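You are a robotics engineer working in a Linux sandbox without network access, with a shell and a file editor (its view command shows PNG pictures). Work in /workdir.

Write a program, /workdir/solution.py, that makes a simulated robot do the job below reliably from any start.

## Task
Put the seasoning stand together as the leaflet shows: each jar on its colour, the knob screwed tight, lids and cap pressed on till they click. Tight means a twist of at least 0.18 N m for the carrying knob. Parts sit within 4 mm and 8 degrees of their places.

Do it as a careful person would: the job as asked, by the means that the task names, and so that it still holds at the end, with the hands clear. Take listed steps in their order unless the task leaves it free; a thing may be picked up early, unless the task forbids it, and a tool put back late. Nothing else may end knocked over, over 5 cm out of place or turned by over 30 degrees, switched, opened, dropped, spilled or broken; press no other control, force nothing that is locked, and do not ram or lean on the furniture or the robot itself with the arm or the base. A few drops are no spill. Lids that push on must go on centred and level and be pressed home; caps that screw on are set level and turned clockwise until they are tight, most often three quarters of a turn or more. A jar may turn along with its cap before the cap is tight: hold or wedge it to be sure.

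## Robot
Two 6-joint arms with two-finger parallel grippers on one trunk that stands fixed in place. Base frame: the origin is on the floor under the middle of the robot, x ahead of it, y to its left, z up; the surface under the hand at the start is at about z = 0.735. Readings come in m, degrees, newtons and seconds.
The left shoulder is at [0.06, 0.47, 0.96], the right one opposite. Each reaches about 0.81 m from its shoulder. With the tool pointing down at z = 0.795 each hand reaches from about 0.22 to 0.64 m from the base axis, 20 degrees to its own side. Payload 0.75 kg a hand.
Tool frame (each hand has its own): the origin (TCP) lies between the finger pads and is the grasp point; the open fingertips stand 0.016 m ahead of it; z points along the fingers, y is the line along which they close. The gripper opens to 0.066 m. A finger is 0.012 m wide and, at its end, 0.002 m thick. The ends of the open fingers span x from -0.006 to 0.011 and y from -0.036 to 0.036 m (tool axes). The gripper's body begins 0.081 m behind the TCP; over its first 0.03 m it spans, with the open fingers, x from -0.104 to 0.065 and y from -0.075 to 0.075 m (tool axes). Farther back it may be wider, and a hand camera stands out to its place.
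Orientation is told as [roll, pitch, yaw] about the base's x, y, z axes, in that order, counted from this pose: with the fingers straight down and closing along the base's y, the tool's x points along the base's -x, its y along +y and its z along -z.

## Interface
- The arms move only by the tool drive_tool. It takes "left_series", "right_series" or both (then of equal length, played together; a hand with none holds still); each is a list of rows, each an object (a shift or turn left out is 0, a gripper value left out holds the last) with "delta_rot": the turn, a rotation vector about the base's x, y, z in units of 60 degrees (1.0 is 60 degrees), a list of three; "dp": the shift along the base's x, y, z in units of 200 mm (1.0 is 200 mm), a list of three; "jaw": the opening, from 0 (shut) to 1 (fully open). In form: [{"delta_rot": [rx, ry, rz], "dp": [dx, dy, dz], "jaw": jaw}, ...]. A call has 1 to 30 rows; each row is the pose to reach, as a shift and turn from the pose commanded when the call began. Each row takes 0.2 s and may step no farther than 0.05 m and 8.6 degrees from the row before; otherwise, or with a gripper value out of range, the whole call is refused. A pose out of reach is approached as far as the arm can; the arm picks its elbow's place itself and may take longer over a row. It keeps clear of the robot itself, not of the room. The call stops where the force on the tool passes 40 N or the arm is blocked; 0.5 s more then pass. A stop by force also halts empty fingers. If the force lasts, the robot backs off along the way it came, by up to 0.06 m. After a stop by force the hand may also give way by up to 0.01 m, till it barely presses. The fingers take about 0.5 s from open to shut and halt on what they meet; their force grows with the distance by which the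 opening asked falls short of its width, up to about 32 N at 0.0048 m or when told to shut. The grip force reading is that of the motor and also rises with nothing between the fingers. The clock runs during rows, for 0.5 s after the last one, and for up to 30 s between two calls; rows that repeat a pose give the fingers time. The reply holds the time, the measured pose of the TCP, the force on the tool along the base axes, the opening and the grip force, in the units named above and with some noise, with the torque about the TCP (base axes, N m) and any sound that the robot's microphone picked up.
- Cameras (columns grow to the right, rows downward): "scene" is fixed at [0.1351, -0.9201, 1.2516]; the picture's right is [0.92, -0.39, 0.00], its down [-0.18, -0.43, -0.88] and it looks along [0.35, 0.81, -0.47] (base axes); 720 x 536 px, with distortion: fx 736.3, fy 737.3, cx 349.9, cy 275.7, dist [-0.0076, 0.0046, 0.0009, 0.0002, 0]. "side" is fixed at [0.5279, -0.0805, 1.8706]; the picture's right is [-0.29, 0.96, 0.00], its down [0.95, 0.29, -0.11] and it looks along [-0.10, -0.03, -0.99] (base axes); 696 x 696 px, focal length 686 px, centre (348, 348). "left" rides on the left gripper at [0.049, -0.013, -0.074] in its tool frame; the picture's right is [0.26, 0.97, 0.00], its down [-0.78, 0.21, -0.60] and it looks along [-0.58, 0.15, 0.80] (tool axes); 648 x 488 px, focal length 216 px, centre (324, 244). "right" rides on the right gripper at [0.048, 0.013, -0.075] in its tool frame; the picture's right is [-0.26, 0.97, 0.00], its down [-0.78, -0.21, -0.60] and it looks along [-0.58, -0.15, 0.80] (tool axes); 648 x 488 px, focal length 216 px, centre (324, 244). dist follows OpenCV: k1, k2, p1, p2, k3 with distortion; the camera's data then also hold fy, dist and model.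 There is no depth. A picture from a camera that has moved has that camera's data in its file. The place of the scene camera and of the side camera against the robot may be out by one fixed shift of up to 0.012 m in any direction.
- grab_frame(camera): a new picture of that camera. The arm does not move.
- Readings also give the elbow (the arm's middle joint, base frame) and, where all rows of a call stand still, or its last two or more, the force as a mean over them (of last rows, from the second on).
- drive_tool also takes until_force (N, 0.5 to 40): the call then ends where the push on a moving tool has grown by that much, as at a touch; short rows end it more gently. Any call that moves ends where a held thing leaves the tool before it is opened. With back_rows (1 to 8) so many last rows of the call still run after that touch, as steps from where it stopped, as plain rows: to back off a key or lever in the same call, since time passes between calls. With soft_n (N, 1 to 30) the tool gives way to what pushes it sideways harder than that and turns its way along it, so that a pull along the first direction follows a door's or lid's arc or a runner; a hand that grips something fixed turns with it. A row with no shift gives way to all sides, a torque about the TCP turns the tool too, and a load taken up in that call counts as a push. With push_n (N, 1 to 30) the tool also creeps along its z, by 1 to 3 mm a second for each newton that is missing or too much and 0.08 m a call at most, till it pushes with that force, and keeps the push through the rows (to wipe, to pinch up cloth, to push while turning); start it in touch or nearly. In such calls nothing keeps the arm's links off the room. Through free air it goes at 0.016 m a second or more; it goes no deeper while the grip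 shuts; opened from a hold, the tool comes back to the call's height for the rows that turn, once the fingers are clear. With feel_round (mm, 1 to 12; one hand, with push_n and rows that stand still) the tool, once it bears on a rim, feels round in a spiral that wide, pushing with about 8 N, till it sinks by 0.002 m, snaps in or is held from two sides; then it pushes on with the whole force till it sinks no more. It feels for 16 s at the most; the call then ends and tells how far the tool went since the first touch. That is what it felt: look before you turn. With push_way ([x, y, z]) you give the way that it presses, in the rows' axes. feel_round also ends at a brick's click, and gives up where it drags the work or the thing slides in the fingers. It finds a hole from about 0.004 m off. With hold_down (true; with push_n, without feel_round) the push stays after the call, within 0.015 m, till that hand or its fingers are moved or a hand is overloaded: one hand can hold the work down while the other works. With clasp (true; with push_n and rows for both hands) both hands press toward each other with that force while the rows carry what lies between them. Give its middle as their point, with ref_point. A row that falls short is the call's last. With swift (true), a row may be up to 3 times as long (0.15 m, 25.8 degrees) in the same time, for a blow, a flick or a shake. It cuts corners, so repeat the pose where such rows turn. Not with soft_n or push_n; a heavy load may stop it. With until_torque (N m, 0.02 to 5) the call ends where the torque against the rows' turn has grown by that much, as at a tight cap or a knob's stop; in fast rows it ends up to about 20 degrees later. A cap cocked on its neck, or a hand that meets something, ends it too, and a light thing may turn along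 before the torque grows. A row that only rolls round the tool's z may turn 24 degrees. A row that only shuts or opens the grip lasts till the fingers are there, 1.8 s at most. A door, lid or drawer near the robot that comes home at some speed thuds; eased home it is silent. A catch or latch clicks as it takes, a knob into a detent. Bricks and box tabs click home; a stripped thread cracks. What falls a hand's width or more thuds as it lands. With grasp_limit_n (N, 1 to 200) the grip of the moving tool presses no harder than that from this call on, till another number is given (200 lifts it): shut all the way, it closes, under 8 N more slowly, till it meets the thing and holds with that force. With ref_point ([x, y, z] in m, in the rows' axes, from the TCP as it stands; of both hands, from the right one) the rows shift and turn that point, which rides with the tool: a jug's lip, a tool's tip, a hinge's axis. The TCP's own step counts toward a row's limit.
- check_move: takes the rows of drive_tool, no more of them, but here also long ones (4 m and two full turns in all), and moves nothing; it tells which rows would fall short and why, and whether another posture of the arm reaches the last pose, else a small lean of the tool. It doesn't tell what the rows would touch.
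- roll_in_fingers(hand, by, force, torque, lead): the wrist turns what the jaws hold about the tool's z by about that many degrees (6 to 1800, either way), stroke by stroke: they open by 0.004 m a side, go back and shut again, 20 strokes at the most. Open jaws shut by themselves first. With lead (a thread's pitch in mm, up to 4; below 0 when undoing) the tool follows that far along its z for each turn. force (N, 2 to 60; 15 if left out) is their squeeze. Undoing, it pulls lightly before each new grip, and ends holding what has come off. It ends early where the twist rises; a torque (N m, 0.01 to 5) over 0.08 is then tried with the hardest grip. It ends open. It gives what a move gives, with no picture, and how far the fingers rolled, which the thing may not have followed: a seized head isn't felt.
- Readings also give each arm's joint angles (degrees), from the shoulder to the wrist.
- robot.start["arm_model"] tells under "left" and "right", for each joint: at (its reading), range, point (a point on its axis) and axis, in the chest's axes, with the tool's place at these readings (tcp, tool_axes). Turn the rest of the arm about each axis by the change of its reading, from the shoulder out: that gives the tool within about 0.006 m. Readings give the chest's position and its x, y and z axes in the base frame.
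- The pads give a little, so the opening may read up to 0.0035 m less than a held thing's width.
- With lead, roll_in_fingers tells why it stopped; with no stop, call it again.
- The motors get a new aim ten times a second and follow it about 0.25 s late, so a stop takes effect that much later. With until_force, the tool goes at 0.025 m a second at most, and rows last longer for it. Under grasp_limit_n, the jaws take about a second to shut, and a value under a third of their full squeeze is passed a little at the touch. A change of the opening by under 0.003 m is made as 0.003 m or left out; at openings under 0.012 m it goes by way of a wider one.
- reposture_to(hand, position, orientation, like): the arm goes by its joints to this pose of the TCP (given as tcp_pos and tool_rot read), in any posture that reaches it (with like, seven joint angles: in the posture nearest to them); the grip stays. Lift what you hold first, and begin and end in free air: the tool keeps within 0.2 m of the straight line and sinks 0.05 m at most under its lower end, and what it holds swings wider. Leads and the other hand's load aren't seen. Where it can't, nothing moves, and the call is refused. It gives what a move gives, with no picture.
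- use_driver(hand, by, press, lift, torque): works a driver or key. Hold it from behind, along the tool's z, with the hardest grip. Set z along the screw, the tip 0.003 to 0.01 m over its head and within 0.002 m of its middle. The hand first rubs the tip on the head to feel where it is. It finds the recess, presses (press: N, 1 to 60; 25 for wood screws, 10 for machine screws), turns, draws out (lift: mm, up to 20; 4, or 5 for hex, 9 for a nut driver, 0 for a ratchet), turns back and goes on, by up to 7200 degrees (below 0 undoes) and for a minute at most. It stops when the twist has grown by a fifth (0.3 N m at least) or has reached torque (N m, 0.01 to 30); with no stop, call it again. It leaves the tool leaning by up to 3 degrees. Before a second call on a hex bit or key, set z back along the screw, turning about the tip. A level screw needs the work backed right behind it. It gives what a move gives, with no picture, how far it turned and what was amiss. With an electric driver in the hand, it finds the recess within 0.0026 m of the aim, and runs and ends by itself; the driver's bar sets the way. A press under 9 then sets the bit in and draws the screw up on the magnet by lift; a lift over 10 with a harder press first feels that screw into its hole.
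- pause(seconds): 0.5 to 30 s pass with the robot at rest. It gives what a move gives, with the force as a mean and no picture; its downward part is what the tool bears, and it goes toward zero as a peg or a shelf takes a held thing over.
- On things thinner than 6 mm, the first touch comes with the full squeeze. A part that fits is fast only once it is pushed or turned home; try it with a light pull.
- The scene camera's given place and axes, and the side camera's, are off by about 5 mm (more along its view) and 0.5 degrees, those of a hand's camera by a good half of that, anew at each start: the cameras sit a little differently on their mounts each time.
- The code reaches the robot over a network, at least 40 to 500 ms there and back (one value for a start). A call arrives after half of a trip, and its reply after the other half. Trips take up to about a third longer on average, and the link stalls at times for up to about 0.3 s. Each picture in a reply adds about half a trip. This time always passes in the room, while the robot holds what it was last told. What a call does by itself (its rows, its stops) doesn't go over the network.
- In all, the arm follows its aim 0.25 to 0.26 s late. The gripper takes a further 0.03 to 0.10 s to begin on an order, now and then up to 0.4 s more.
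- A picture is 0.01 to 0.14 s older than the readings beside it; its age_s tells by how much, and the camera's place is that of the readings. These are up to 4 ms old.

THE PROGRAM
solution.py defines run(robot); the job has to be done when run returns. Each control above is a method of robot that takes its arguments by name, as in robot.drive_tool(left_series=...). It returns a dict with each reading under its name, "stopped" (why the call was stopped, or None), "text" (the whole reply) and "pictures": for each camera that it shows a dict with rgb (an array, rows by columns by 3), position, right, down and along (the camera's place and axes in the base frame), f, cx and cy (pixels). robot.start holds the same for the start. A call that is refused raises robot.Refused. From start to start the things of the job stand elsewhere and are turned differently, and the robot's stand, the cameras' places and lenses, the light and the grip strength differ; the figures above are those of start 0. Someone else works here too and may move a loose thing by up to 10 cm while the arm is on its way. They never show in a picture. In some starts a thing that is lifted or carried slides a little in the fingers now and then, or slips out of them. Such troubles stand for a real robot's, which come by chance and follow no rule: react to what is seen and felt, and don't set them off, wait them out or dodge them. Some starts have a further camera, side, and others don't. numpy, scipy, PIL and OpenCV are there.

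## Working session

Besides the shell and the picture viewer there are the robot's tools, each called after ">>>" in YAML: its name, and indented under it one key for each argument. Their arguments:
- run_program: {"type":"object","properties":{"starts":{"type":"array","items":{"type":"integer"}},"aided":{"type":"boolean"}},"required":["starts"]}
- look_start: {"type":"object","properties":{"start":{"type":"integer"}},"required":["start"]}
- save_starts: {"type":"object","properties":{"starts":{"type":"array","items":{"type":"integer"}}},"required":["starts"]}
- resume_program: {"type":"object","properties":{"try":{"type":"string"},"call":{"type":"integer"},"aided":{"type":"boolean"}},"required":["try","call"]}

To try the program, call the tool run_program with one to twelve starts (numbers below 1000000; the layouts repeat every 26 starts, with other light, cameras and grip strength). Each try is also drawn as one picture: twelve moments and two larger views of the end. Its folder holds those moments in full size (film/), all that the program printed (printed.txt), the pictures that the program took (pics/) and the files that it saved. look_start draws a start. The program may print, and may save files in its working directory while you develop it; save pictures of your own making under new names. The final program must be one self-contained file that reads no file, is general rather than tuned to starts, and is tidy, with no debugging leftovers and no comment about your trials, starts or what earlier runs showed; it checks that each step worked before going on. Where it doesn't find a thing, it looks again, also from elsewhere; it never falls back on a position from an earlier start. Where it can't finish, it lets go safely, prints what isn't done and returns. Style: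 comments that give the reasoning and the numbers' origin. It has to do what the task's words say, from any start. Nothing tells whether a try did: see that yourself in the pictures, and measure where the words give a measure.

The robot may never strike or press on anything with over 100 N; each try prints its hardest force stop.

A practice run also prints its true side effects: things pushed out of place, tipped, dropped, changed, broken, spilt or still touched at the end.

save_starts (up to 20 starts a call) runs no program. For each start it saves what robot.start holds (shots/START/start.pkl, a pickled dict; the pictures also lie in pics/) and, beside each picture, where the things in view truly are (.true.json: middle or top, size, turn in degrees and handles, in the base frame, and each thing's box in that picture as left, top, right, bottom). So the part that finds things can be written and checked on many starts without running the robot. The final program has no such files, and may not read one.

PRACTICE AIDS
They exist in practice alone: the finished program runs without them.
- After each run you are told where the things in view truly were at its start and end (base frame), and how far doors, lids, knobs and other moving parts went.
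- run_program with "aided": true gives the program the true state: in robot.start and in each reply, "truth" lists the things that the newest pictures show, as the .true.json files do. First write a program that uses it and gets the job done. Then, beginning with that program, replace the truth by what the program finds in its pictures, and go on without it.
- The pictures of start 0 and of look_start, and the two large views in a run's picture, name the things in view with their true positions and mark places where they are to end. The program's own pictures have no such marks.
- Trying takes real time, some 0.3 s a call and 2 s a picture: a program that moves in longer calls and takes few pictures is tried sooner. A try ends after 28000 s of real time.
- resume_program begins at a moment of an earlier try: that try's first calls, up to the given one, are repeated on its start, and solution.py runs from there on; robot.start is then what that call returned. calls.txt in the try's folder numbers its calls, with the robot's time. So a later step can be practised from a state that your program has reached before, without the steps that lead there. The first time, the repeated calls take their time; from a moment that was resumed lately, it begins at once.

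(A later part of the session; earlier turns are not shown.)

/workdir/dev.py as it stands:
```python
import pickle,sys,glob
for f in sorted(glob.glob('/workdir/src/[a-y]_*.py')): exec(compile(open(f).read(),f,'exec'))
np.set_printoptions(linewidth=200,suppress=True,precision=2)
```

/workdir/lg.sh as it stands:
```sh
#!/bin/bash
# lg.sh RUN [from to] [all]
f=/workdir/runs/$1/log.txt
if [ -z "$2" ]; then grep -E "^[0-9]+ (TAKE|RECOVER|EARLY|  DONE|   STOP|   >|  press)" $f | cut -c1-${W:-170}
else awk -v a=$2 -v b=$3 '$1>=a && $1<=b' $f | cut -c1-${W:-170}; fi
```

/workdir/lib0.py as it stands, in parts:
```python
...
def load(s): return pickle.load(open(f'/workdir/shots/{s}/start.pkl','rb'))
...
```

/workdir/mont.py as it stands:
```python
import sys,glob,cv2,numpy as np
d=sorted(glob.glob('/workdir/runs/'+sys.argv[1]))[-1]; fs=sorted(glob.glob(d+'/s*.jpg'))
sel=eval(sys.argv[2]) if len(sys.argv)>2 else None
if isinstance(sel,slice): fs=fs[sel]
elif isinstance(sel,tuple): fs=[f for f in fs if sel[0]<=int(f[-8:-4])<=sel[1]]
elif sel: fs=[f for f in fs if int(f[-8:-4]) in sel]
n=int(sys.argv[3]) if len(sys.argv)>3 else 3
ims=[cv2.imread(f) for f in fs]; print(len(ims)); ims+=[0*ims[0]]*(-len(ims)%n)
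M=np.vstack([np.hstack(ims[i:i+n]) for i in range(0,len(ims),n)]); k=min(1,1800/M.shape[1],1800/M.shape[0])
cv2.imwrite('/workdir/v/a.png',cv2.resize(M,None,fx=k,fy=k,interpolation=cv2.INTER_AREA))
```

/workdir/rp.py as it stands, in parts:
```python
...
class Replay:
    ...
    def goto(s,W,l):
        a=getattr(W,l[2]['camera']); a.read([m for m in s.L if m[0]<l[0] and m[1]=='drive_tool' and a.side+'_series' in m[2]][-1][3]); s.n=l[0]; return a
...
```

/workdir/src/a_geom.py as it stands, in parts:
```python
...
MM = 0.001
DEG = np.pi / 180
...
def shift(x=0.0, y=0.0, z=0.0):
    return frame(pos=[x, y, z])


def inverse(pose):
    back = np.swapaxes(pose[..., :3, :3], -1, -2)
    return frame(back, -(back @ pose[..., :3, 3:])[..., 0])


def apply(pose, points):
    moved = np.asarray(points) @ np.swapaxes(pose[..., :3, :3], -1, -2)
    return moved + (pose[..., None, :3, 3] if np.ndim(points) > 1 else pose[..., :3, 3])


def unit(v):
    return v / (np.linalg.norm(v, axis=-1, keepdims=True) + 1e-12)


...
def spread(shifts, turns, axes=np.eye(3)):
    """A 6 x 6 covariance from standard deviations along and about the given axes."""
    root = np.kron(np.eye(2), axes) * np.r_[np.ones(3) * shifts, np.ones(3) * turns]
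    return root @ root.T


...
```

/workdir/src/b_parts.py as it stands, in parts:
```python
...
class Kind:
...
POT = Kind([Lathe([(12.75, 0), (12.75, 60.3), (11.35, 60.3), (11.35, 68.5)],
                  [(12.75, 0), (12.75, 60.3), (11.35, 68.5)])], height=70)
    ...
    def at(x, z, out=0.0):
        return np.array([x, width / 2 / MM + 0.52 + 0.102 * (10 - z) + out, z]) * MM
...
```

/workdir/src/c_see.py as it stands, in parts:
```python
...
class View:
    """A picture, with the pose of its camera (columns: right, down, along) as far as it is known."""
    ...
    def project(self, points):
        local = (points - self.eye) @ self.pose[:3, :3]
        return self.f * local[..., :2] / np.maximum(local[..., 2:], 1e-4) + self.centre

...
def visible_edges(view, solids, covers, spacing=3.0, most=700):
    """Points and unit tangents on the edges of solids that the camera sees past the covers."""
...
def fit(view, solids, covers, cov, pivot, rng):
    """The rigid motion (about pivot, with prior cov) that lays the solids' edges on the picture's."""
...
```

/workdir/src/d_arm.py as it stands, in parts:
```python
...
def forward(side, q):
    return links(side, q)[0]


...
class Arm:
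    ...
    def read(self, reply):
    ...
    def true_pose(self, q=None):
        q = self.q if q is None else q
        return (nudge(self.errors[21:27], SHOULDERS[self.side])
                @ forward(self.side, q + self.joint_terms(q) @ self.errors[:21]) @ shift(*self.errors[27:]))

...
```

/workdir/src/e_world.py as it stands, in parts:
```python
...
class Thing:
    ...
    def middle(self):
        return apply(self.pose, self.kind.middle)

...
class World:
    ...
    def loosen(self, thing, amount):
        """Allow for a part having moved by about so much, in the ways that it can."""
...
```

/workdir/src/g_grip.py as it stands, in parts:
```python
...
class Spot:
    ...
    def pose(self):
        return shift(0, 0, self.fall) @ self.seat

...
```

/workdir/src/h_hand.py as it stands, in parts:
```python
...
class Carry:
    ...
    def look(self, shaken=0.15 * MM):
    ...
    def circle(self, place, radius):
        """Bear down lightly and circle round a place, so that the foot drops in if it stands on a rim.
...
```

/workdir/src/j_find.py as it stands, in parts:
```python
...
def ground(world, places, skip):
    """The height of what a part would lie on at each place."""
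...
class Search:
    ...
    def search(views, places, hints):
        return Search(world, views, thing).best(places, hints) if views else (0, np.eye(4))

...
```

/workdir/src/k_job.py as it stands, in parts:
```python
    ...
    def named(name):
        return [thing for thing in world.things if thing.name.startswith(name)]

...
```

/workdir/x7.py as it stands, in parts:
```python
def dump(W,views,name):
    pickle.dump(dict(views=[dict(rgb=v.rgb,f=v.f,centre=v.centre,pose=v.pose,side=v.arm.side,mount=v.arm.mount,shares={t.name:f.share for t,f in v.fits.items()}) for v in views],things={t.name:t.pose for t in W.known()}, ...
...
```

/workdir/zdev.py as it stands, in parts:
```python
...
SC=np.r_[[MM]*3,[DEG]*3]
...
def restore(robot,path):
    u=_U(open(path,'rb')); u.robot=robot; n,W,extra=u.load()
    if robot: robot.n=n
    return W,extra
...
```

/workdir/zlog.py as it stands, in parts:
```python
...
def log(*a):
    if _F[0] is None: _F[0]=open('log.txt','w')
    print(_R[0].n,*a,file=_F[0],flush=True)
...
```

View /workdir/v/a.png

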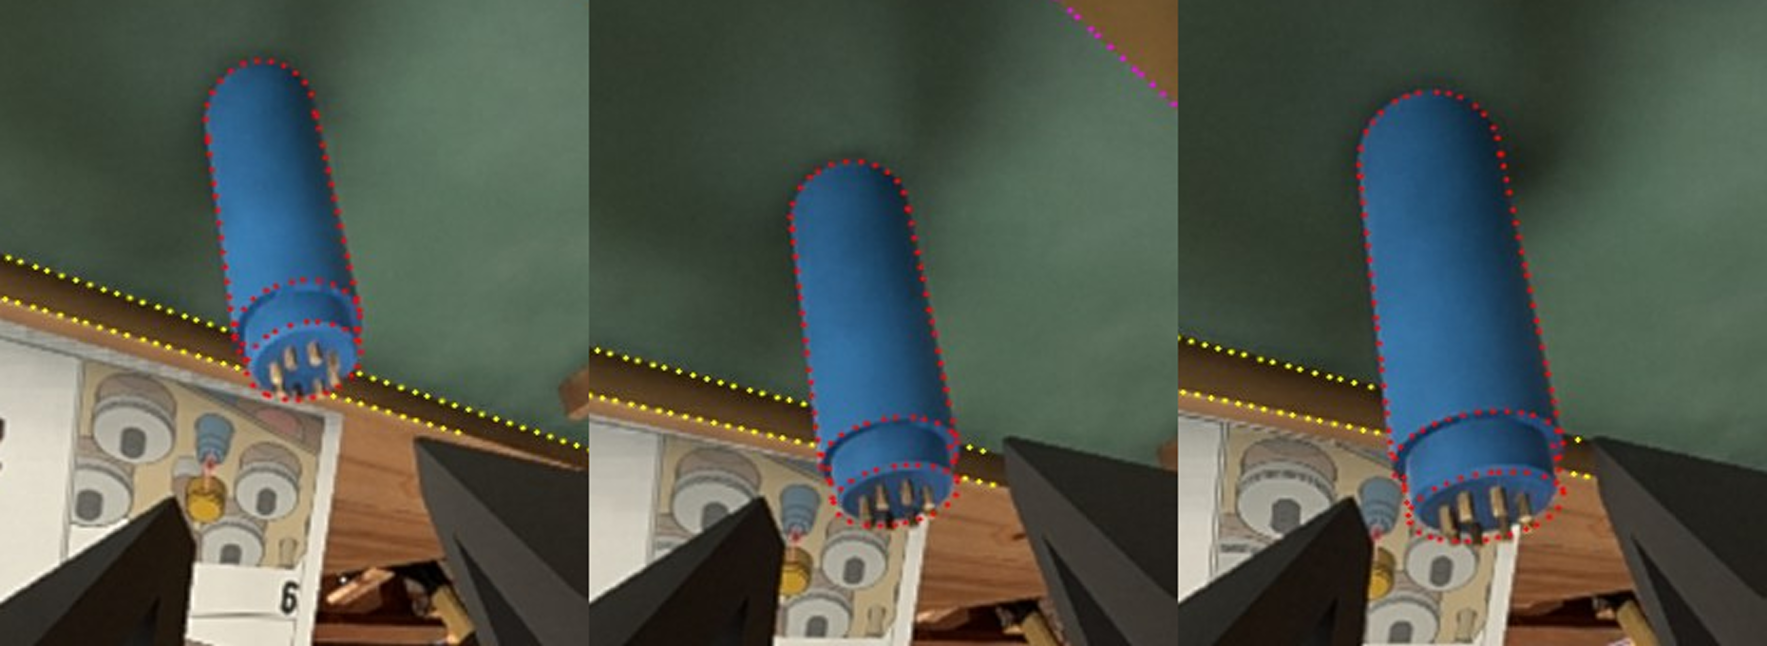

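```bash
cd /workdir && export OMP_NUM_THREADS=1 OPENBLAS_NUM_THREADS=1 && grep -h -A6 -E "TAKE pot" runs/02[01]_*/log.txt | grep -E "TAKE pot|held" | sed -E 's/ +/ /g; s/q\[.*//' | paste - - | cut -c1-170 | head -40; cat > q15.py <<'EOF'
from rp import *
run,st,last,name=sys.argv[1],sys.argv[2],int(sys.argv[3]),sys.argv[4]
R=Replay(run); W,_=restore(R,f'runs/{run}/b{int(st):04d}.state'); t=named(W,name)
def show(tag):
    s=np.sqrt(np.diag(W.cov)[t.slot])/SC
    print(tag,'foot',t.pose[:3,3]/MM,'tilt',np.arcsin(t.pose[:2,2])/DEG,'sd',s)
show('start'); W.loosen(t,0.5*MM)
for l in R.shots:
    if int(st)<l[0]<=last:
        a=R.goto(W,l); v=W.look(a,t); show('%d %.2f'%(l[0],v.fits[t].share)); print('    top in tool',apply(inverse(a.true_pose())@t.pose,[0,0,.066])/MM)
EOF
python q15.py 021_start133 811 818 pot
```

```text
747 TAKE pot(z1.0): left at[ 0. 0. 66.] pitch 42 	761 held foot [48.9 -0.6 56.9] axis [-42.4 0.7 -47.6] 0.0242
37 TAKE pot(z1.0): right at[ 0. 0. 55.] pitch 28 	47 held foot [27.4 -0.8 56.8] axis [-27.1 0.9 -62.8] 0.0242
819 TAKE pot(z1.0): right at[ 0. 0. 66.] pitch 7 	830 held foot [12.1 -0.1 74. ] axis [ -7.7 -0.3 -82.3] 0.0244
703 TAKE pot(z1.0): left at[ 0. 0. 66.] pitch 14 	712 held foot [17.6 0. 75. ] axis [-13.3 0.3 -76.7] 0.0244
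816 TAKE pot(z1.0): left at[ 0. 0. 66.] pitch 7 	828 held foot [ 9.7 1.2 74.8] axis [ -6. -0.8 -84. ] 0.0246
842 TAKE pot(z1.0): left at[ 0. 0. 66.] pitch 21 	854 held foot [27.1 0. 68.9] axis [-21.5 0.3 -68.5] 0.0246
730 TAKE pot(z1.0): left at[ 0. 0. 66.] pitch 54 	743 TAKE pot(z1.0): left at[ 0. 0. 66.] pitch 58 
755 held foot [54.9 0.7 49.4] axis [-51.5 -0.3 -38.5] 0.0242	30 TAKE pot(z1.0): right at[ 0. 0. 55.] pitch -46 
45 held foot [-35. -0.4 49.1] axis [ 44.1 0.3 -45.9] 0.0242	846 TAKE pot(z1.0): right at[ 0. 0. 66.] pitch 7 
856 held foot [10.2 1.1 73.8] axis [ -7.5 -1.6 -82.3] 0.0245	918 TAKE pot(z1.0): left at[ 0. 0. 66.] pitch 35 
933 held foot [40.2 0. 65.5] axis [-33.4 0.3 -56.6] 0.0241	796 TAKE pot(z1.0): left at[ 0. 0. 66.] pitch 35 
811 held foot [40.5 -1.9 64.5] axis [-34.4 2.2 -55.5] 0.0242	825 TAKE pot(z1.0): right at[ 0. 0. 66.] pitch 42 
841 held foot [46.3 0.3 57. ] axis [-41.2 -0.1 -48.8] 0.0244	881 TAKE pot(z1.0): left at[ 0. 0. 66.] pitch 35 
894 held foot [40.1 1.1 62.8] axis [-34.6 -1.1 -55.4] 0.0245	801 TAKE pot(z1.0): left at[ 0. 0. 66.] pitch 46 
815 held foot [51.3 -1.9 57. ] axis [-45.2 1.3 -44.7] 0.0204	811 TAKE pot(z1.0): right at[ 0. 0. 66.] pitch 35 
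936 TAKE pot(z0.9): left at[ 0. 0. 66.] pitch 28 	943 TAKE pot(z1.0): left at[ 0. 0. 66.] pitch 42 
956 held foot [50.2 1.3 54.2] axis [-46.7 -1.6 -43.3] 0.0239	812 TAKE pot(z1.0): left at[ 0. 0. 66.] pitch 50 
823 held foot [53.3 -1.3 53.1] axis [-49.9 1.5 -40.1] 0.0245	752 TAKE pot(z1.0): left at[ 0. 0. 66.] pitch 42 
762 held foot [47.5 -0.2 60.2] axis [-41.5 0.4 -48.5] 0.0241	30 TAKE pot(z1.0): left at[ 0. 0. 55.] pitch 35 
40 held foot [35.2 0.3 54.6] axis [-35.5 -0.1 -54.5] 0.0244	860 TAKE pot(z-0.0): right at[ 0. 0. 35.] pitch 78 
873 held foot [37.5 0.1 17.2] axis [-77.9 -0.5 -12.1] 0.0245	880 TAKE pot(z0.0): right at[ 0. 0. 66.] pitch 46 
890 held foot [50.9 -0.6 53.9] axis [-45.9 0.3 -44.1] 0.0244	765 TAKE pot(z1.0): left at[ 0. 0. 66.] pitch 42 
775 held foot [48.6 -0. 59.2] axis [-42.8 0.4 -47.2] 0.0241	815 TAKE pot(z1.0): left at[ 0. 0. 66.] pitch 42 
825 held foot [47.8 1.5 58. ] axis [-41.5 -1. -48.5] 0.0243	851 TAKE pot(z1.0): left at[ 0. 0. 66.] pitch 21 
858 TAKE pot(z1.0): left at[ 0. 0. 66.] pitch 35 	869 held foot [38.6 -1. 63.5] axis [-33.5 1. -56.5] 0.0244
820 TAKE pot(z1.0): left at[ 0. 0. 66.] pitch 35 	830 held foot [39.9 -1. 61.6] axis [-34.6 1.3 -55.3] 0.0244
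737 TAKE pot(z1.0): left at[ 0. 0. 66.] pitch 46 	752 held foot [49.5 0. 53.8] axis [-46.9 0.6 -43.1] 0.0242
787 TAKE pot(z1.0): left at[ 0. 0. 66.] pitch 28 	798 held foot [35. -1.2 67.8] axis [-28.6 1.6 -61.3] 0.0245
start foot [611.1 -44.  745.7] tilt [-0.2  0.2] sd [2.9 4.1 0.8 0.7 0.8 5.1]
814 0.82 foot [611.2 -43.1 745.7] tilt [-0.2 -0.1] sd [2.9 4.1 0.4 0.4 0.4 5.1]
    top in tool [14.2  3.5 52.4]
816 0.78 foot [611.2 -42.9 745.9] tilt [-0.3 -0.1] sd [2.9 4.1 0.3 0.3 0.3 5.1]
    top in tool [-1.6 -0.  27.6]
818 0.78 foot [610.8 -44.4 746.7] tilt [-0.1 -0.1] sd [2.8 4.  0.2 0.2 0.2 5.1]
    top in tool [7.4 2.1 7.6]
```

```bash
cd /workdir && export OMP_NUM_THREADS=1 OPENBLAS_NUM_THREADS=1 && python - <<'EOF'
import pickle
L=pickle.load(open('runs/021_start133/log.pkl','rb'))
for n,k,kw,o in L:
    if 812<=n<=840:
        p=[(x['centre'],x['tilt'],x['yaw']) for x in o.get('truth') or [] if 'pot' in x['name']]
        print(n,k,o.get('t'),o.get('heard'),o.get('right_gripper_width'),o.get('right_gripper_force'),p)
print([x for x in L[817][3]['truth'] if 'pot' in x['name']])
EOF
```

```text
812 drive_tool 1477.0 None 0.0277 0.1 [([0.613, -0.036, 0.78], 0, -72.0)]
813 drive_tool 1482.2 None 0.0385 0.0 [([0.613, -0.036, 0.78], 0, -72.0)]
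814 grab_frame None None None None [([0.613, -0.036, 0.78], 0, -72.0)]
815 drive_tool 1484.7 None 0.0385 0.0 [([0.613, -0.036, 0.78], 0, -72.0)]
816 grab_frame None None None None [([0.613, -0.036, 0.78], 0, -72.0)]
817 drive_tool 1487.2 None 0.0385 0.0 [([0.613, -0.036, 0.78], 0, -72.0)]
818 grab_frame None None None None [([0.613, -0.036, 0.78], 0, -72.0)]
819 drive_tool 1489.3 None 0.0385 0.0 [([0.613, -0.036, 0.78], 0, -72.0)]
820 drive_tool 1490.5 None 0.0385 0.1 [([0.613, -0.036, 0.78], 0, -72.0)]
821 drive_tool 1491.7 None 0.0385 0.1 [([0.613, -0.036, 0.78], 0, -72.0)]
822 drive_tool 1492.9 None 0.0385 0.1 [([0.613, -0.036, 0.78], 0, -72.0)]
823 drive_tool 1494.5 None 0.0 22.0 [([0.592, 0.031, 0.758], 90, -33.0)]
824 drive_tool 1496.1 None 0.0389 0.0 [([0.577, 0.041, 0.758], 90, -32.0)]
825 drive_tool 1498.5 None 0.0389 0.2 [([0.577, 0.041, 0.758], 90, -32.0)]
826 drive_tool 1501.2 None 0.0659 0.2 [([0.577, 0.041, 0.758], 90, -32.0)]
827 grab_frame None None None None [([0.577, 0.041, 0.758], 90, -32.0)]
828 drive_tool 1503.9 None 0.0659 0.0 [([0.577, 0.041, 0.758], 90, -32.0)]
829 grab_frame None None None None [([0.577, 0.041, 0.758], 90, -32.0)]
830 drive_tool 1509.0 None 0.0659 0.1 [([0.577, 0.041, 0.758], 90, -32.0)]
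831 drive_tool 1512.8 None 0.0659 0.0 [([0.577, 0.041, 0.758], 90, -32.0)]
832 grab_frame None None None None [([0.577, 0.041, 0.758], 90, -32.0)]
833 drive_tool 1515.4 None 0.0659 0.0 [([0.577, 0.041, 0.758], 90, -32.0)]
834 grab_frame None None None None [([0.577, 0.041, 0.758], 90, -32.0)]
835 drive_tool 1521.3 None 0.0659 0.2 [([0.577, 0.041, 0.758], 90, -32.0)]
836 grab_frame None None None None [([0.577, 0.041, 0.758], 90, -32.0)]
837 drive_tool 1523.8 None 0.0659 0.1 [([0.577, 0.041, 0.758], 90, -32.0)]
838 grab_frame None None None None [([0.577, 0.041, 0.758], 90, -32.0)]
839 drive_tool 1527.2 None 0.0659 0.1 [([0.577, 0.041, 0.758], 90, -32.0)]
840 grab_frame None None None None [([0.577, 0.041, 0.758], 90, -32.0)]
[{'name': 'toothpick pot', 'centre': [0.613, -0.036, 0.78], 'size': [0.026, 0.025, 0.07], 'yaw': -72.0, 'tilt': 0, 'foot_top_z': [0.745, 0.815]}]
```

```bash
cd /workdir && grep -E "EARLY|pot|cap|RECOVER" runs/021_start135/log.txt | grep -v " look " | sed -E 's/ +/ /g' | cut -c1-160 | tail -22; echo; grep -E "EARLY|pot|cap|RECOVER" runs/021_start144/log.txt | grep -v " look " | sed -E 's/ +/ /g' | cut -c1-160 | tail -20
```

```text
36 LOCATE cap True [611. -52. 755.] axis [-0.01, -0.01, 1.0] 
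72 best pot 0.30
78 best pot 0.31
78 LOCATE pot False
78 EARLY cap
78 BRING cap
78 TAKE cap(z1.0): right at[ 0. 0. 13.] pitch 35 q[ 35. 63. 48. 14. 33. -12.] op 46 cost 6.5 to [ 335. -180. 735.] z1.0
97 DONE cap foot [-150.1 -116. -9.4] tilt [ 0.2 -0.7] | base foot [0.2 0.7 0. ] tilt [0. 0.] yaw 0.0 
469 RECOVER the chilli jar isn't seen where it was ['chilli jar']
884 BRING pot
884 RECOVER no pot is known within reach ['pot']
930 best pot 0.34
936 best pot 0.43
936 LOCATE pot True [713. 136. 774.] axis [-0.3, 0.15, 0.94] TRUE d[-11. 16. -4.] tilt 0 yaw 177.0
936 TAKE pot(z0.9): left at[ 0. 0. 66.] pitch 28 q[-28. 61. 50. 8. 24. -4.] op 38 cost 4.8 to [432. -65. 758.] z1.0
943 RECOVER the left hand doesn't get round the pot []
943 TAKE pot(z1.0): left at[ 0. 0. 66.] pitch 42 q[-29. 62. 50. 19. 26. -18.] op 38 cost 5.5 to [432. -65. 758.] z1.0
982 DONE pot foot [-46.1 -0.3 10. ] tilt [ 0.8 -0.2] | base foot [-7.5 -6.6 0. ] tilt [0. 0.] yaw -8.0 TRUE d[-5. 9. 1.] tilt 0 yaw -161.0
982 BRING cap
982 TAKE cap(z1.0): right at[ 0. 0. 12.] pitch 7 q[ 46. 28. 114. 2. 31. 7.] op 46 cost 3.4 to [433. -65. 818.] z1.0
1007 in pot [ 0.5 -0.2 -6.3] foot [ 5.5 -0. 22. ] axis [ -6.8 -0.5 -83.2]
1014 DONE cap foot [-45.7 -0.5 72.5] tilt [0. 0.] | base foot [-8.6 -7.3 0. ] tilt [0. 0.] yaw -8.1 

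30 best pot 0.34
36 best pot 0.41
36 LOCATE pot True [707. 176. 772.] axis [-0.26, 0.09, 0.96] TRUE d[-4. 4. -2.] tilt 0 yaw 143.0
36 best cap 0.58
36 LOCATE cap True [579. 117. 755.] axis [-0.01, -0.02, 1.0] 
43 EARLY lid 4
411 RECOVER the pickle jar isn't seen where it was ['pickle jar']
851 BRING pot
851 TAKE pot(z1.0): left at[ 0. 0. 66.] pitch 21 q[-26. 61. 46. 8. 35. -9.] op 38 cost 4.3 to [431. -8. 758.] z1.0
858 RECOVER the left hand doesn't get round the pot []
858 TAKE pot(z1.0): left at[ 0. 0. 66.] pitch 35 q[-24. 63. 40. -4. 40. 10.] op 38 cost 5.0 to [431. -8. 758.] z1.0
916 DONE pot foot [-46.4 -0.6 9.6] tilt [0.7 0.7] | base foot [-3.2 -2.6 0. ] tilt [0. 0.] yaw -2.6 TRUE d[1. 2. 1.] tilt 0 yaw 168.0
916 BRING cap
916 TAKE cap(z1.0): left at[ 0. 0. 13.] pitch 35 q[-25. 62. 50. -37. 57. 85.] op 39 cost 5.3 to [431. -8. 818.] z1.0
952 RECOVER the cap doesn't reach its place as it is held now []
960 DONE cap foot [-191.8 124.4 -9.9] tilt [ 0.1 -0.7] | base foot [-2.9 -2.7 0. ] tilt [0. 0.] yaw -2.5 
960 TAKE cap(z1.0): left at[ 0. 0. 12.] pitch 14 q[-54. 30. 114. -15. 26. 52.] op 46 cost 4.2 to [431. -9. 819.] z1.0
983 in pot [ 0.5 0.7 -4.6] foot [ 6.9 -0.4 19.6] axis [-17.9 1.4 -72. ]
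993 DONE cap foot [-45.5 -0.7 72.7] tilt [-0. -0.1] | base foot [-2.9 -2. 0. ] tilt [0. 0.] yaw -2.5 
```

```bash
cd /workdir && grep -n "RECOVER" runs/021_start138/log.txt; grep -E "DONE" runs/021_start138/log.txt | sed -E 's/ +/ /g; s/tilt.*\| base//' | cut -c1-110 | head -9; awk '/TAKE peanut/{c++} c==1' runs/021_start138/log.txt | sed -E 's/ +/ /g' | cut -c1-130 | head -40
```

```text
161:295 RECOVER the peanut jar doesn't go in []
55 DONE cap foot [-182.3 -7.2 -11.2]  foot [0.1 0.8 0. ] tilt [0. 0.] yaw 0.0 
78 DONE spacer foot [-0.3 0.4 19.4]  foot [-0.2 0.8 0. ] tilt [0. 0.] yaw -0.0 TRUE d[12. -1. 1.] tilt 0 yaw 8
108 DONE plate foot [ 0.8 0.2 49.6]  foot [ 0.3 -0.2 0. ] tilt [0. 0.] yaw 0.0 TRUE d[11. -1. -0.] tilt 0 yaw 
132 DONE knob foot [-0. 0.2 60.4]  foot [-1. -0.4 0. ] tilt [0. 0.] yaw 0.2 TRUE d[11. -1. 1.] tilt 0 yaw -73.
303 DONE peanut jar foot [-150.8 160.1 14.6]  foot [-26.6 -17.4 0. ] tilt [0. 0.] yaw -3.0 TRUE d[12. -2. 1.] 
332 DONE peanut jar foot [34.2 56.2 9.4]  foot [-27.6 -18.2 0. ] tilt [0. 0.] yaw -3.0 TRUE d[10. -1. 1.] tilt
371 DONE pickle jar foot [ 34.7 -55.9 9.7]  foot [-27.7 -16.7 0. ] tilt [0. 0.] yaw -3.0 TRUE d[11. -4. 0.] ti
407 DONE chilli jar foot [-34.6 56.8 9.5]  foot [-27. -18.1 0. ] tilt [0. 0.] yaw -3.0 TRUE d[10. -2. 1.] tilt
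434 DONE sugar jar foot [-33.6 -56.8 9.6]  foot [-27.1 -18.3 0. ] tilt [0. 0.] yaw -3.0 TRUE d[10. -2. 0.] til
281 TAKE peanut jar(z-0.0): right at[ 0. 0. 58.] pitch -70 q[ 61. 27. 120. -39. 43. 92.] op 66 cost 8.1 to [482. -16. 758.] z1.0
283 look base 96/68 plate 96/89 bench 93/77 peanut jar 77/132
285 look base 92/110 plate 93/130 bench 92/56 peanut jar 80/137
287 look base 90/141 plate 92/121 bench 94/49 peanut jar 81/157
291 look base 98/40 plate 98/53 bench 94/48 peanut jar 87/156
291 held foot [-52.7 -0.3 28.5] axis [ 70.5 0.3 -19.5] 0.0488
291 carry cost 179.5 q [29. 68. 49. 75. 74. 66.] op 66
294 look base 79/308 plate 83/311 bench 91/164 peanut jar 93/157
295 RECOVER the peanut jar doesn't go in []
296 carry cost 0.6 q [ 62. 46. 79. 18. 39. -43.] op 66
299 look base 91/178 plate 0/0 bench 94/51 peanut jar 86/156
303 look base 90/493 plate 95/230 bench 95/97 peanut jar 64/126
303 DONE peanut jar foot [-150.8 160.1 14.6] tilt [ -1.4 -88.5] | base foot [-26.6 -17.4 0. ] tilt [0. 0.] yaw -3.0 TRUE d[12. -2.
```

```bash
cd /workdir && ./lg.sh 021_start144 916 953 | sed -E 's/ +/ /g' | cut -c1-130; python mont.py 021_start144 "(925,953)" 3
```

```text
916 look base 78/503 plate 94/562 bench 79/199 pot 78/92
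916 DONE pot foot [-46.4 -0.6 9.6] tilt [0.7 0.7] | base foot [-3.2 -2.6 0. ] tilt [0. 0.] yaw -2.6 TRUE d[1. 2. 1.] tilt 0 yaw 16
916 BRING cap
916 TAKE cap(z1.0): left at[ 0. 0. 13.] pitch 35 q[-25. 62. 50. -37. 57. 85.] op 39 cost 5.3 to [431. -8. 818.] z1.0
918 look base 90/143 plate 97/164 bench 89/216 cap 92/140
920 look base 81/52 plate 79/18 bench 84/180 cap 94/128
922 look base 85/8 plate 95/9 bench 83/152 cap 86/146
926 look base 93/55 plate 0/0 bench 88/185 cap 89/129
926 held foot [ 9.6 -0.1 18.3] axis [-34.9 -0.2 -55.1] 0.0285
926 carry cost 1.4 q [-52. 38. 84. -7. 23. 14.] op 46
928 look base 67/358 plate 86/310 bench 96/165 cap 89/130
933 look base 65/338 plate 86/286 bench 89/116 cap 84/133
933 hover [ 0.4 -0.4 2.1] tilt [-0. 0.2]
934 sunk [ 2.1 -1.8 1.8] F [-5. 6. 6.]
935 circled 1.5 [ 2.2 -2.8 1.4] F [-4. 5. 6.]
936 circled 3.0 [ 1.8 -3.1 1.1] F [-4. 7. 5.]
937 circled 4.5 [ 2.5 -3.8 0.8] F [ 4. -4. 7.]
939 look base 65/332 plate 86/294 bench 87/104 cap 88/126
944 look base 64/340 plate 85/288 bench 95/94 cap 87/126
946 look base 66/327 plate 86/297 bench 95/98 cap 86/126
946 hover [-0.7 -0.1 1.2] tilt [-0.3 -0.7]
947 sunk [ 2.3 -1.8 1. ] F [-6. 5. 6.]
948 circled 1.5 [ 1.3 -1.7 0.1] F [-4. 8. 5.]
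949 circled 3.0 [ 0.8 -3. -1.7] F [-1. 2. 6.]
950 circled 4.5 [ 0.6 -1.3 -5.5] F [ 2. -0. 5.]
952 look base 65/316 plate 85/295 bench 91/90 cap 87/118
952 RECOVER the cap doesn't reach its place as it is held now []
953 carry cost 5.1 q [-39. 51. 85. -39. 76. 143.] op 46
7
```

View /workdir/v/a.png

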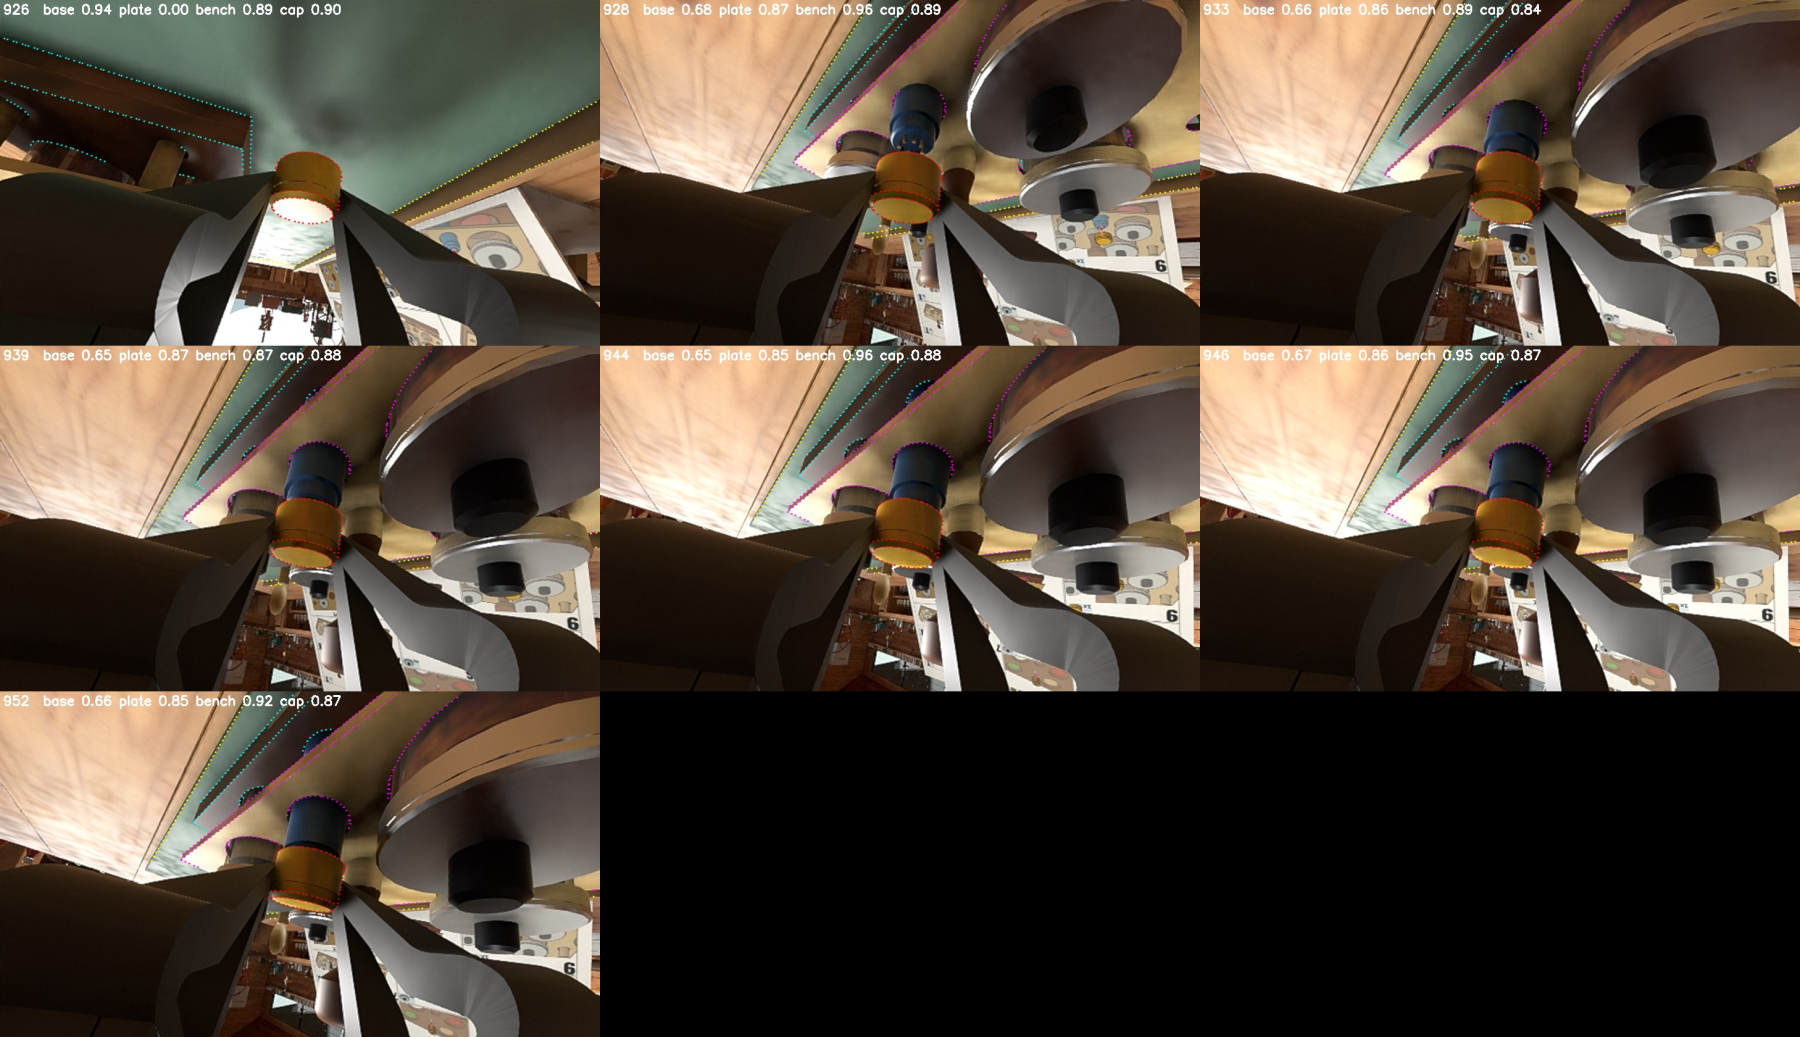

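```bash
cd /workdir && export OMP_NUM_THREADS=1 OPENBLAS_NUM_THREADS=1 && cat > q16.py <<'EOF'
from dev import *
import re,collections
S=collections.defaultdict(list); C=collections.defaultdict(list)
vec=lambda s:np.array(s.split(),float)
for d in sorted(glob.glob('runs/%s_start*'%sys.argv[1])):
    for l in open(d+'/log.txt'):
        m=re.search(r'TAKE (.*?)\(.*: (\w+) at.*pitch (-?\d+)',l)
        if m: part='jar' if 'jar' in m[1] else m[1].split()[0]; side=m[2]; pitch=int(m[3]); continue
        m=re.search(r'carry cost .* q \[(.*?)\]',l)
        if m:
            T=forward(side,vec(m[1])*DEG); f=unit(-T[:2,0]*np.sign(-T[2,2])+1e-9); R=np.array([f,[-f[1],f[0]]]); blocked=[]
        m=re.search(r'circled 3.0 \[(.*?)\]',l)
        if m and vec(m[1])[2]>-3: blocked.append(vec(m[1])[2])
        m=re.search(r' in (\S+).*?\[(.*?)\]',l)
        if m:
            k=(part,m[1] if part!='lid' else ''); o=vec(m[2]); S[k].append([pitch,*(R@o[:2]),o[2]]); C[k]+=blocked; blocked=[]
for k in sorted(S):
    a=np.array(S[k]); s=''
    for nm,sel in (('neg',a[:,0]<-10),('low',abs(a[:,0])<=25),('high',a[:,0]>25)):
        if sel.sum()>1: s+=' | %s n%d fwd %.1f±%.1f side %.1f±%.1f'%(nm,sel.sum(),a[sel,1].mean(),a[sel,1].std(),a[sel,2].mean(),a[sel,2].std())
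    print(k,s,'rim',np.round(C[k],1))
EOF
python q16.py '02[01]'
```

```text
('cap', 'pot')  | low n19 fwd 0.3±0.8 side 0.2±0.6 rim []
('jar', 'base')  | neg n5 fwd -0.1±0.8 side 0.9±0.6 | low n61 fwd 0.1±1.7 side -0.2±0.6 | high n25 fwd -0.0±0.8 side -0.3±0.6 rim []
('jar', 'plate')  | neg n5 fwd 0.8±0.7 side 0.6±1.0 | low n61 fwd -0.5±1.4 side -0.2±0.9 | high n26 fwd -0.7±1.6 side -0.3±0.6 rim []
('knob', 'base')  | neg n6 fwd -0.1±0.2 side -0.1±0.2 | low n8 fwd -0.3±0.7 side 0.0±0.3 | high n9 fwd -0.1±0.4 side -0.1±0.4 rim [2.5 2.5 0.9]
('lid', '')  | neg n2 fwd 0.8±0.1 side -1.3±0.1 | low n70 fwd 0.5±1.2 side -0.2±0.6 | high n17 fwd 0.6±0.5 side 0.1±0.6 rim []
('plate', 'base')  | low n23 fwd 0.0±0.6 side 0.1±0.8 rim []
('pot', 'base')  | low n3 fwd 0.5±0.8 side -0.1±0.2 | high n17 fwd -2.0±1.9 side -0.1±0.9 rim [-0.5]
('pot', 'plate')  | low n4 fwd -0.7±0.7 side 0.1±1.1 | high n17 fwd -1.2±1.3 side -0.2±1.1 rim []
('spacer', 'base')  | low n19 fwd 0.5±0.5 side -0.5±0.5 | high n4 fwd 0.6±0.4 side -0.2±0.4 rim []
('spoon', 'base')  | low n75 fwd -0.1±1.3 side 0.1±0.8 | high n12 fwd -0.4±0.7 side -0.0±0.7 rim []
('spoon', 'bench')  | low n4 fwd -0.0±0.4 side -0.3±0.2 | high n3 fwd -2.5±3.1 side 2.7±4.4 rim []
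('spoon', 'plate')  | low n111 fwd -0.3±1.9 side -0.4±1.2 | high n12 fwd -0.9±1.2 side -0.5±1.3 rim []
```

```bash
cd /workdir && for r in runs/021_*; do awk -v r=${r: -3} '/TAKE knob/{p=1} /DONE knob/{p=0} p&&/TAKE|hover|sunk|circled| in /{printf "%s ", ($2=="TAKE"? "\n" r " " $4 " " $9 $10 $11 : substr($2,1,1) substr($0,index($0,"["),index($0,"]")-index($0,"[")+1))}' $r/log.txt; done | sed -E 's/ +/ /g; s/\[ /[/g' | cut -c1-420; echo; for r in runs/021_*; do awk -v r=${r: -3} '/TAKE cap/{p=1} /DONE cap/{p=0} p&&/TAKE|hover|sunk|circled| in |press/{printf "%s ", ($2=="TAKE"? "\n" r " " $4 " " $9 $10 $11 : substr($2,1,1) substr($0,index($0,"["),index($0,"]")-index($0,"[")+1))}' $r/log.txt; done | sed -E 's/ +/ /g; s/\[ /[/g' | grep "h\[" | cut -c1-250
```

```text
131 right pitch10q[29. h[0.6 -0.2 4.6] s[0.1 0. -5.6] i[-0.2 0.2 -5.3] 
133 right pitch80q[25. h[0.4 0.1 2. ] s[0. -0.3 -4.4] i[-0.6 0.2 -5.5] 
135 right pitch-70q[h[-0.2 2.4 3.7] s[0.8 2.3 2.6] c[0.1 3.9 3. ] c[0.8 3.6 2.5] c[1.4 3.7 2.3] h[-1.3 1.2 2.7] s[0. 2.2 2.5] c[-1.3 3. 4.5] c[-0.9 4. 2.5] c[0.4 3.9 2.2] h[-0.5 0.9 2.3] s[0.5 0.3 1. ] c[1.1 -0.8 -5.7] i[0.2 0.2 -6.2] 
136 right pitch80q[h[-0. 0.7 2.5] s[0.1 -0.5 -5.5] i[-0.3 0.1 -6.8] 
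138 right pitch10q[29. h[-0.3 0. 2.4] s[1.3 0.5 -0.3] c[0.1 -0.7 -3. ] c[0. -0.6 -7.5] i[-0.9 -0.8 -7.2] 
140 right pitch80q[
140 right pitch50q[h[-0.5 0.4 2.5] s[0.3 -1. -4.9] i[1. -0.4 -4.5] 
141 right pitch70q[h[-0.1 -0.2 3.4] s[0.3 0. -1.5] s[0.1 -0.1 -3.8] c[0.2 -0.5 -6.6] i[0.1 -0.1 -6.5] 
142 right pitch80q[S1 
142 right pitch-90q[
142 right pitch-60q[h[-0.1 -0.4 1.2] s[-0.3 -0.4 -1.9] s[-0.4 -0.5 -5.1] i[-0.1 -0.1 -6. ] 
144 right pitch-80q[29. h[-0. 0.5 4.8] s[-0.7 -0.6 -2.8] s[-0.4 -0.4 -7.9] i[0.3 -0.3 -7.2] 
146 right pitch-70q[h[1. -0.5 2.3] s[0.4 0.8 -0.9] s[0.8 0.7 -0.9] c[-0.3 -0.7 -8.1] i[-0.2 -0.1 -6.8] 
149 right pitch70q[h[0.4 0.2 3.5] s[0.5 1.7 1.1] c[0.4 0.3 -5.2] i[-0. 0.6 -5.6] 
150 right pitch20q[27. h[0.2 0.7 2.8] s[1.6 3. 1.2] c[2.4 4. 1. ] c[2.1 4.2 0.9] c[2.7 5.4 0.6] h[-0.7 -0.4 2.1] s[-0.5 -0.2 -6.1] i[-0.2 -0.2 -6.1] 

131 right pitch0q[h[0.1 -0. 2.4] s[-0.4 -0.2 -5.1] i[-0.2 -0.2 -4.9] p[1.5 0.5 -8.2] 
135 right pitch7q[h[-0.2 -0.5 2.8] s[0.8 1.4 -2.7] s[0.3 0.2 -6.2] i[0.5 -0.2 -6.3] p[-0.6 0.4 -6.7] 
136 right pitch7q[60. h[-0.1 -0. 4.2] s[0.5 1.6 -2. ] s[1.1 1.2 -5. ] i[1.2 0.9 -4.5] p[0.9 0.2 -8. ] 
138 right pitch0q[63. h[-0.3 0.1 2.8] s[1. 1.1 -0.6] s[0.9 1.6 -2.6] c[-0.1 0.3 -6.6] i[0. 0.9 -6.1] p[-0.2 0.9 -8.2] 
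140 right pitch7q[h[-0.6 -0. 1.7] s[-0.4 -0.6 -5.1] i[-0.5 -0.7 -4.9] p[-0.3 1.2 -6.7] 
141 right pitch7q[h[-0.4 -0.1 3.9] s[0.7 1. -1.6] s[0.7 1.4 -4.3] i[0.4 1.3 -4. ] p[-0.5 0.1 -7.6] 
142 right pitch7q[h[-0.8 -0.3 1.5] s[-0.7 -0.4 -5.5] i[-0.7 -0.3 -5.5] p[0.5 0.6 -7.6] 
144 left pitch35q[-25. h[0.4 -0.4 2.1] s[2.1 -1.8 1.8] c[2.2 -2.8 1.4] c[1.8 -3.1 1.1] c[2.5 -3.8 0.8] h[-0.7 -0.1 1.2] s[2.3 -1.8 1. ] c[1.3 -1.7 0.1] c[0.8 -3. -1.7] c[0.6 -1.3 -5.5] 
144 left pitch14q[-54. h[-0.3 0. 3.5] s[0.4 0.4 -0.4] c[-2.1 2.8 -3.4] c[-0.1 -0. -5.5] i[0.5 0.7 -4.6] p[-0.4 0.1 -7.1] 
146 right pitch7q[h[-0.4 -0. 2.1] s[0.7 0.6 -2.7] s[1.4 0.7 -4.9] i[1.5 0.6 -4.7] p[0.8 1.6 -7.2] 
149 right pitch0q[h[0.3 0.8 3.1] s[0.8 0.8 -4.3] i[0.9 1.1 -4.7] p[1.3 0.5 -8.5] 
150 right pitch7q[h[0.4 0.8 4.2] s[1.1 1.5 -0.5] s[0.3 -0.5 -5.4] i[-0.1 -0.6 -5.2] p[0.3 -0.6 -7.9] 
```

```bash
cd /workdir && export OMP_NUM_THREADS=1 OPENBLAS_NUM_THREADS=1 && cat > q17.py <<'EOF'
from rp import *
import re
from scipy.optimize import least_squares
name=sys.argv[1]; data=[]
for d in sorted(glob.glob('runs/021_start*')):
    run=d[5:]; txt=open(d+'/log.txt').read()
    m=re.search(r'^(\d+) BRING %s\n\1 TAKE %s\(z1.0\).*pitch (-?\d+)'%(name,name),txt,re.M)
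    if not m: continue
    st=int(m[1]); R=Replay(run); W,_=restore(R,f'runs/{run}/b{st:04d}.state'); t=named(W,name); W.loosen(t,0.5*MM); V=[]
    z=ground(W,t.middle[None],t)[0]
    if abs(t.pose[2,3]-z)>0.004: continue
    for l in [l for l in R.shots if l[0]>st][:3]:
        a=R.goto(W,l); v=W.look(a,t)
        if v.fits[t].share>0.6: V.append((v.rgb,v.f,v.centre,v.pose.copy(),v.fingers,np.r_[t.pose[:2,3],z]))
    data.append((run,V)); print(run,m[2],len(V),'dz %.1f'%((t.pose[2,3]-z)/MM),np.arcsin(t.pose[:2,2])/DEG,flush=True)
pickle.dump([(r,[(a,b,c,d,f) for a,b,c,d,e,f in V]) for r,V in data],open('/tmp/%s.pkl'%name,'wb'))
EOF
python q17.py pot; python q17.py cap
```

```text
021_start131 46 3 dz 0.6 [-0.8  0.1]
021_start133 35 3 dz 1.7 [-0.1 -0.1]
021_start136 50 3 dz -1.0 [-0.6 -0.3]
021_start138 42 3 dz -1.7 [ 0.8 -0.2]
021_start140 35 3 dz 0.1 [ 0.2 -0.4]
021_start141 42 3 dz -1.3 [-0.1  0.2]
021_start142 42 3 dz -0.7 [ 0.3 -0.4]
021_start144 21 3 dz -3.5 [-0.2  0.4]
021_start146 35 3 dz -0.3 [ 0.4 -0.4]
021_start149 46 3 dz -1.4 [ 0.3 -0.4]
021_start150 28 3 dz -0.6 [-0.2 -0.2]
021_start131 35 3 dz 0.6 [0.3 0.5]
021_start133 35 3 dz 0.7 [ 0.2 -0.3]
021_start135 35 3 dz 0.4 [0.4 0.5]
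021_start136 35 0 dz 0.3 [-0.1 -1.3]
021_start138 42 3 dz 0.7 [0.1 0.3]
021_start140 7 3 dz 1.0 [0.5 0.7]
021_start141 42 3 dz 0.8 [-0.1  0.1]
021_start142 28 3 dz 0.9 [0.4 0.5]
021_start144 35 3 dz 0.4 [ 0.  -0.1]
021_start146 46 3 dz 0.7 [0.1 0. ]
021_start149 28 3 dz 0.5 [0.  0.3]
021_start150 7 3 dz 1.0 [0.4 0.6]
```

```bash
cd /workdir && export OMP_NUM_THREADS=1 OPENBLAS_NUM_THREADS=1 && cat > q18.py <<'EOF'
from rp import *
data=pickle.load(open('/tmp/pot.pkl','rb')); ims=[]; rng=np.random.default_rng(0)
K=POT if len(sys.argv)<2 else eval(sys.argv[1])
for run,V in data:
    rgb,f,c,pose,foot=V[-1]
    v=View(dict(rgb=rgb,f=f,cx=c[0]+.5,cy=c[1]+.5,right=pose[:3,0],down=pose[:3,1],along=pose[:3,2],position=pose[:3,3]))
    P=shift(*foot); r=fit(v,[(s,P) for s in K.seen],[],spread([2*MM,2*MM,0.1*MM],0.1*DEG),foot,rng); P=r.motion@P
    r2=fit(v,[(s,P) for s in K.seen],[],spread(2*MM,1*DEG),foot,rng)
    print(run[-3:],'%.2f'%r.share,'free %.2f'%r2.share,(apply(r2.motion@P,[0,0,.06])-apply(P,[0,0,.06]))/MM)
    pts,_=visible_edges(v,[(s,P) for s in K.seen],[],spacing=3); u=v.project(pts); m=((u.min(0)+u.max(0))/2).astype(int); k=5
    x0,y0=m[0]-35,max(m[1]-80,0); im=cv2.resize(cv2.convertScaleAbs(rgb[y0:y0+160,x0:x0+70,::-1],alpha=1.3),None,fx=k,fy=k,interpolation=cv2.INTER_CUBIC)
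    for p in (u-[x0,y0]+.5)*k-.5: cv2.circle(im,(int(p[0]*16),int(p[1]*16)),22,(0,0,255),-1,cv2.LINE_AA,4)
    ims.append(im)
cv2.imwrite('v/a.png',np.vstack([np.hstack(ims[:5]),np.hstack(ims[5:10])]))
EOF
python q18.py
```

```text
131 0.74 free 0.75 [-0.  -0.  -0.1]
133 0.72 free 0.79 [-1.7 -1.3  2.6]
136 0.75 free 0.81 [ 0.3 -0.4 -1. ]
138 0.77 free 0.76 [-0.3  0.2  0.2]
140 0.75 free 0.75 [ 0.1 -0.1  0.4]
141 0.70 free 0.70 [-0.6  0.3  0.7]
142 0.77 free 0.79 [ 0.6 -0.3 -0.4]
144 0.67 free 0.78 [ 2.6 -0.5 -3.5]
146 0.82 free 0.83 [ 0.2 -0.2 -0.2]
149 0.74 free 0.75 [ 0.7 -0.6 -0.5]
150 0.82 free 0.81 [ 0.5 -0.2 -0.5]
```

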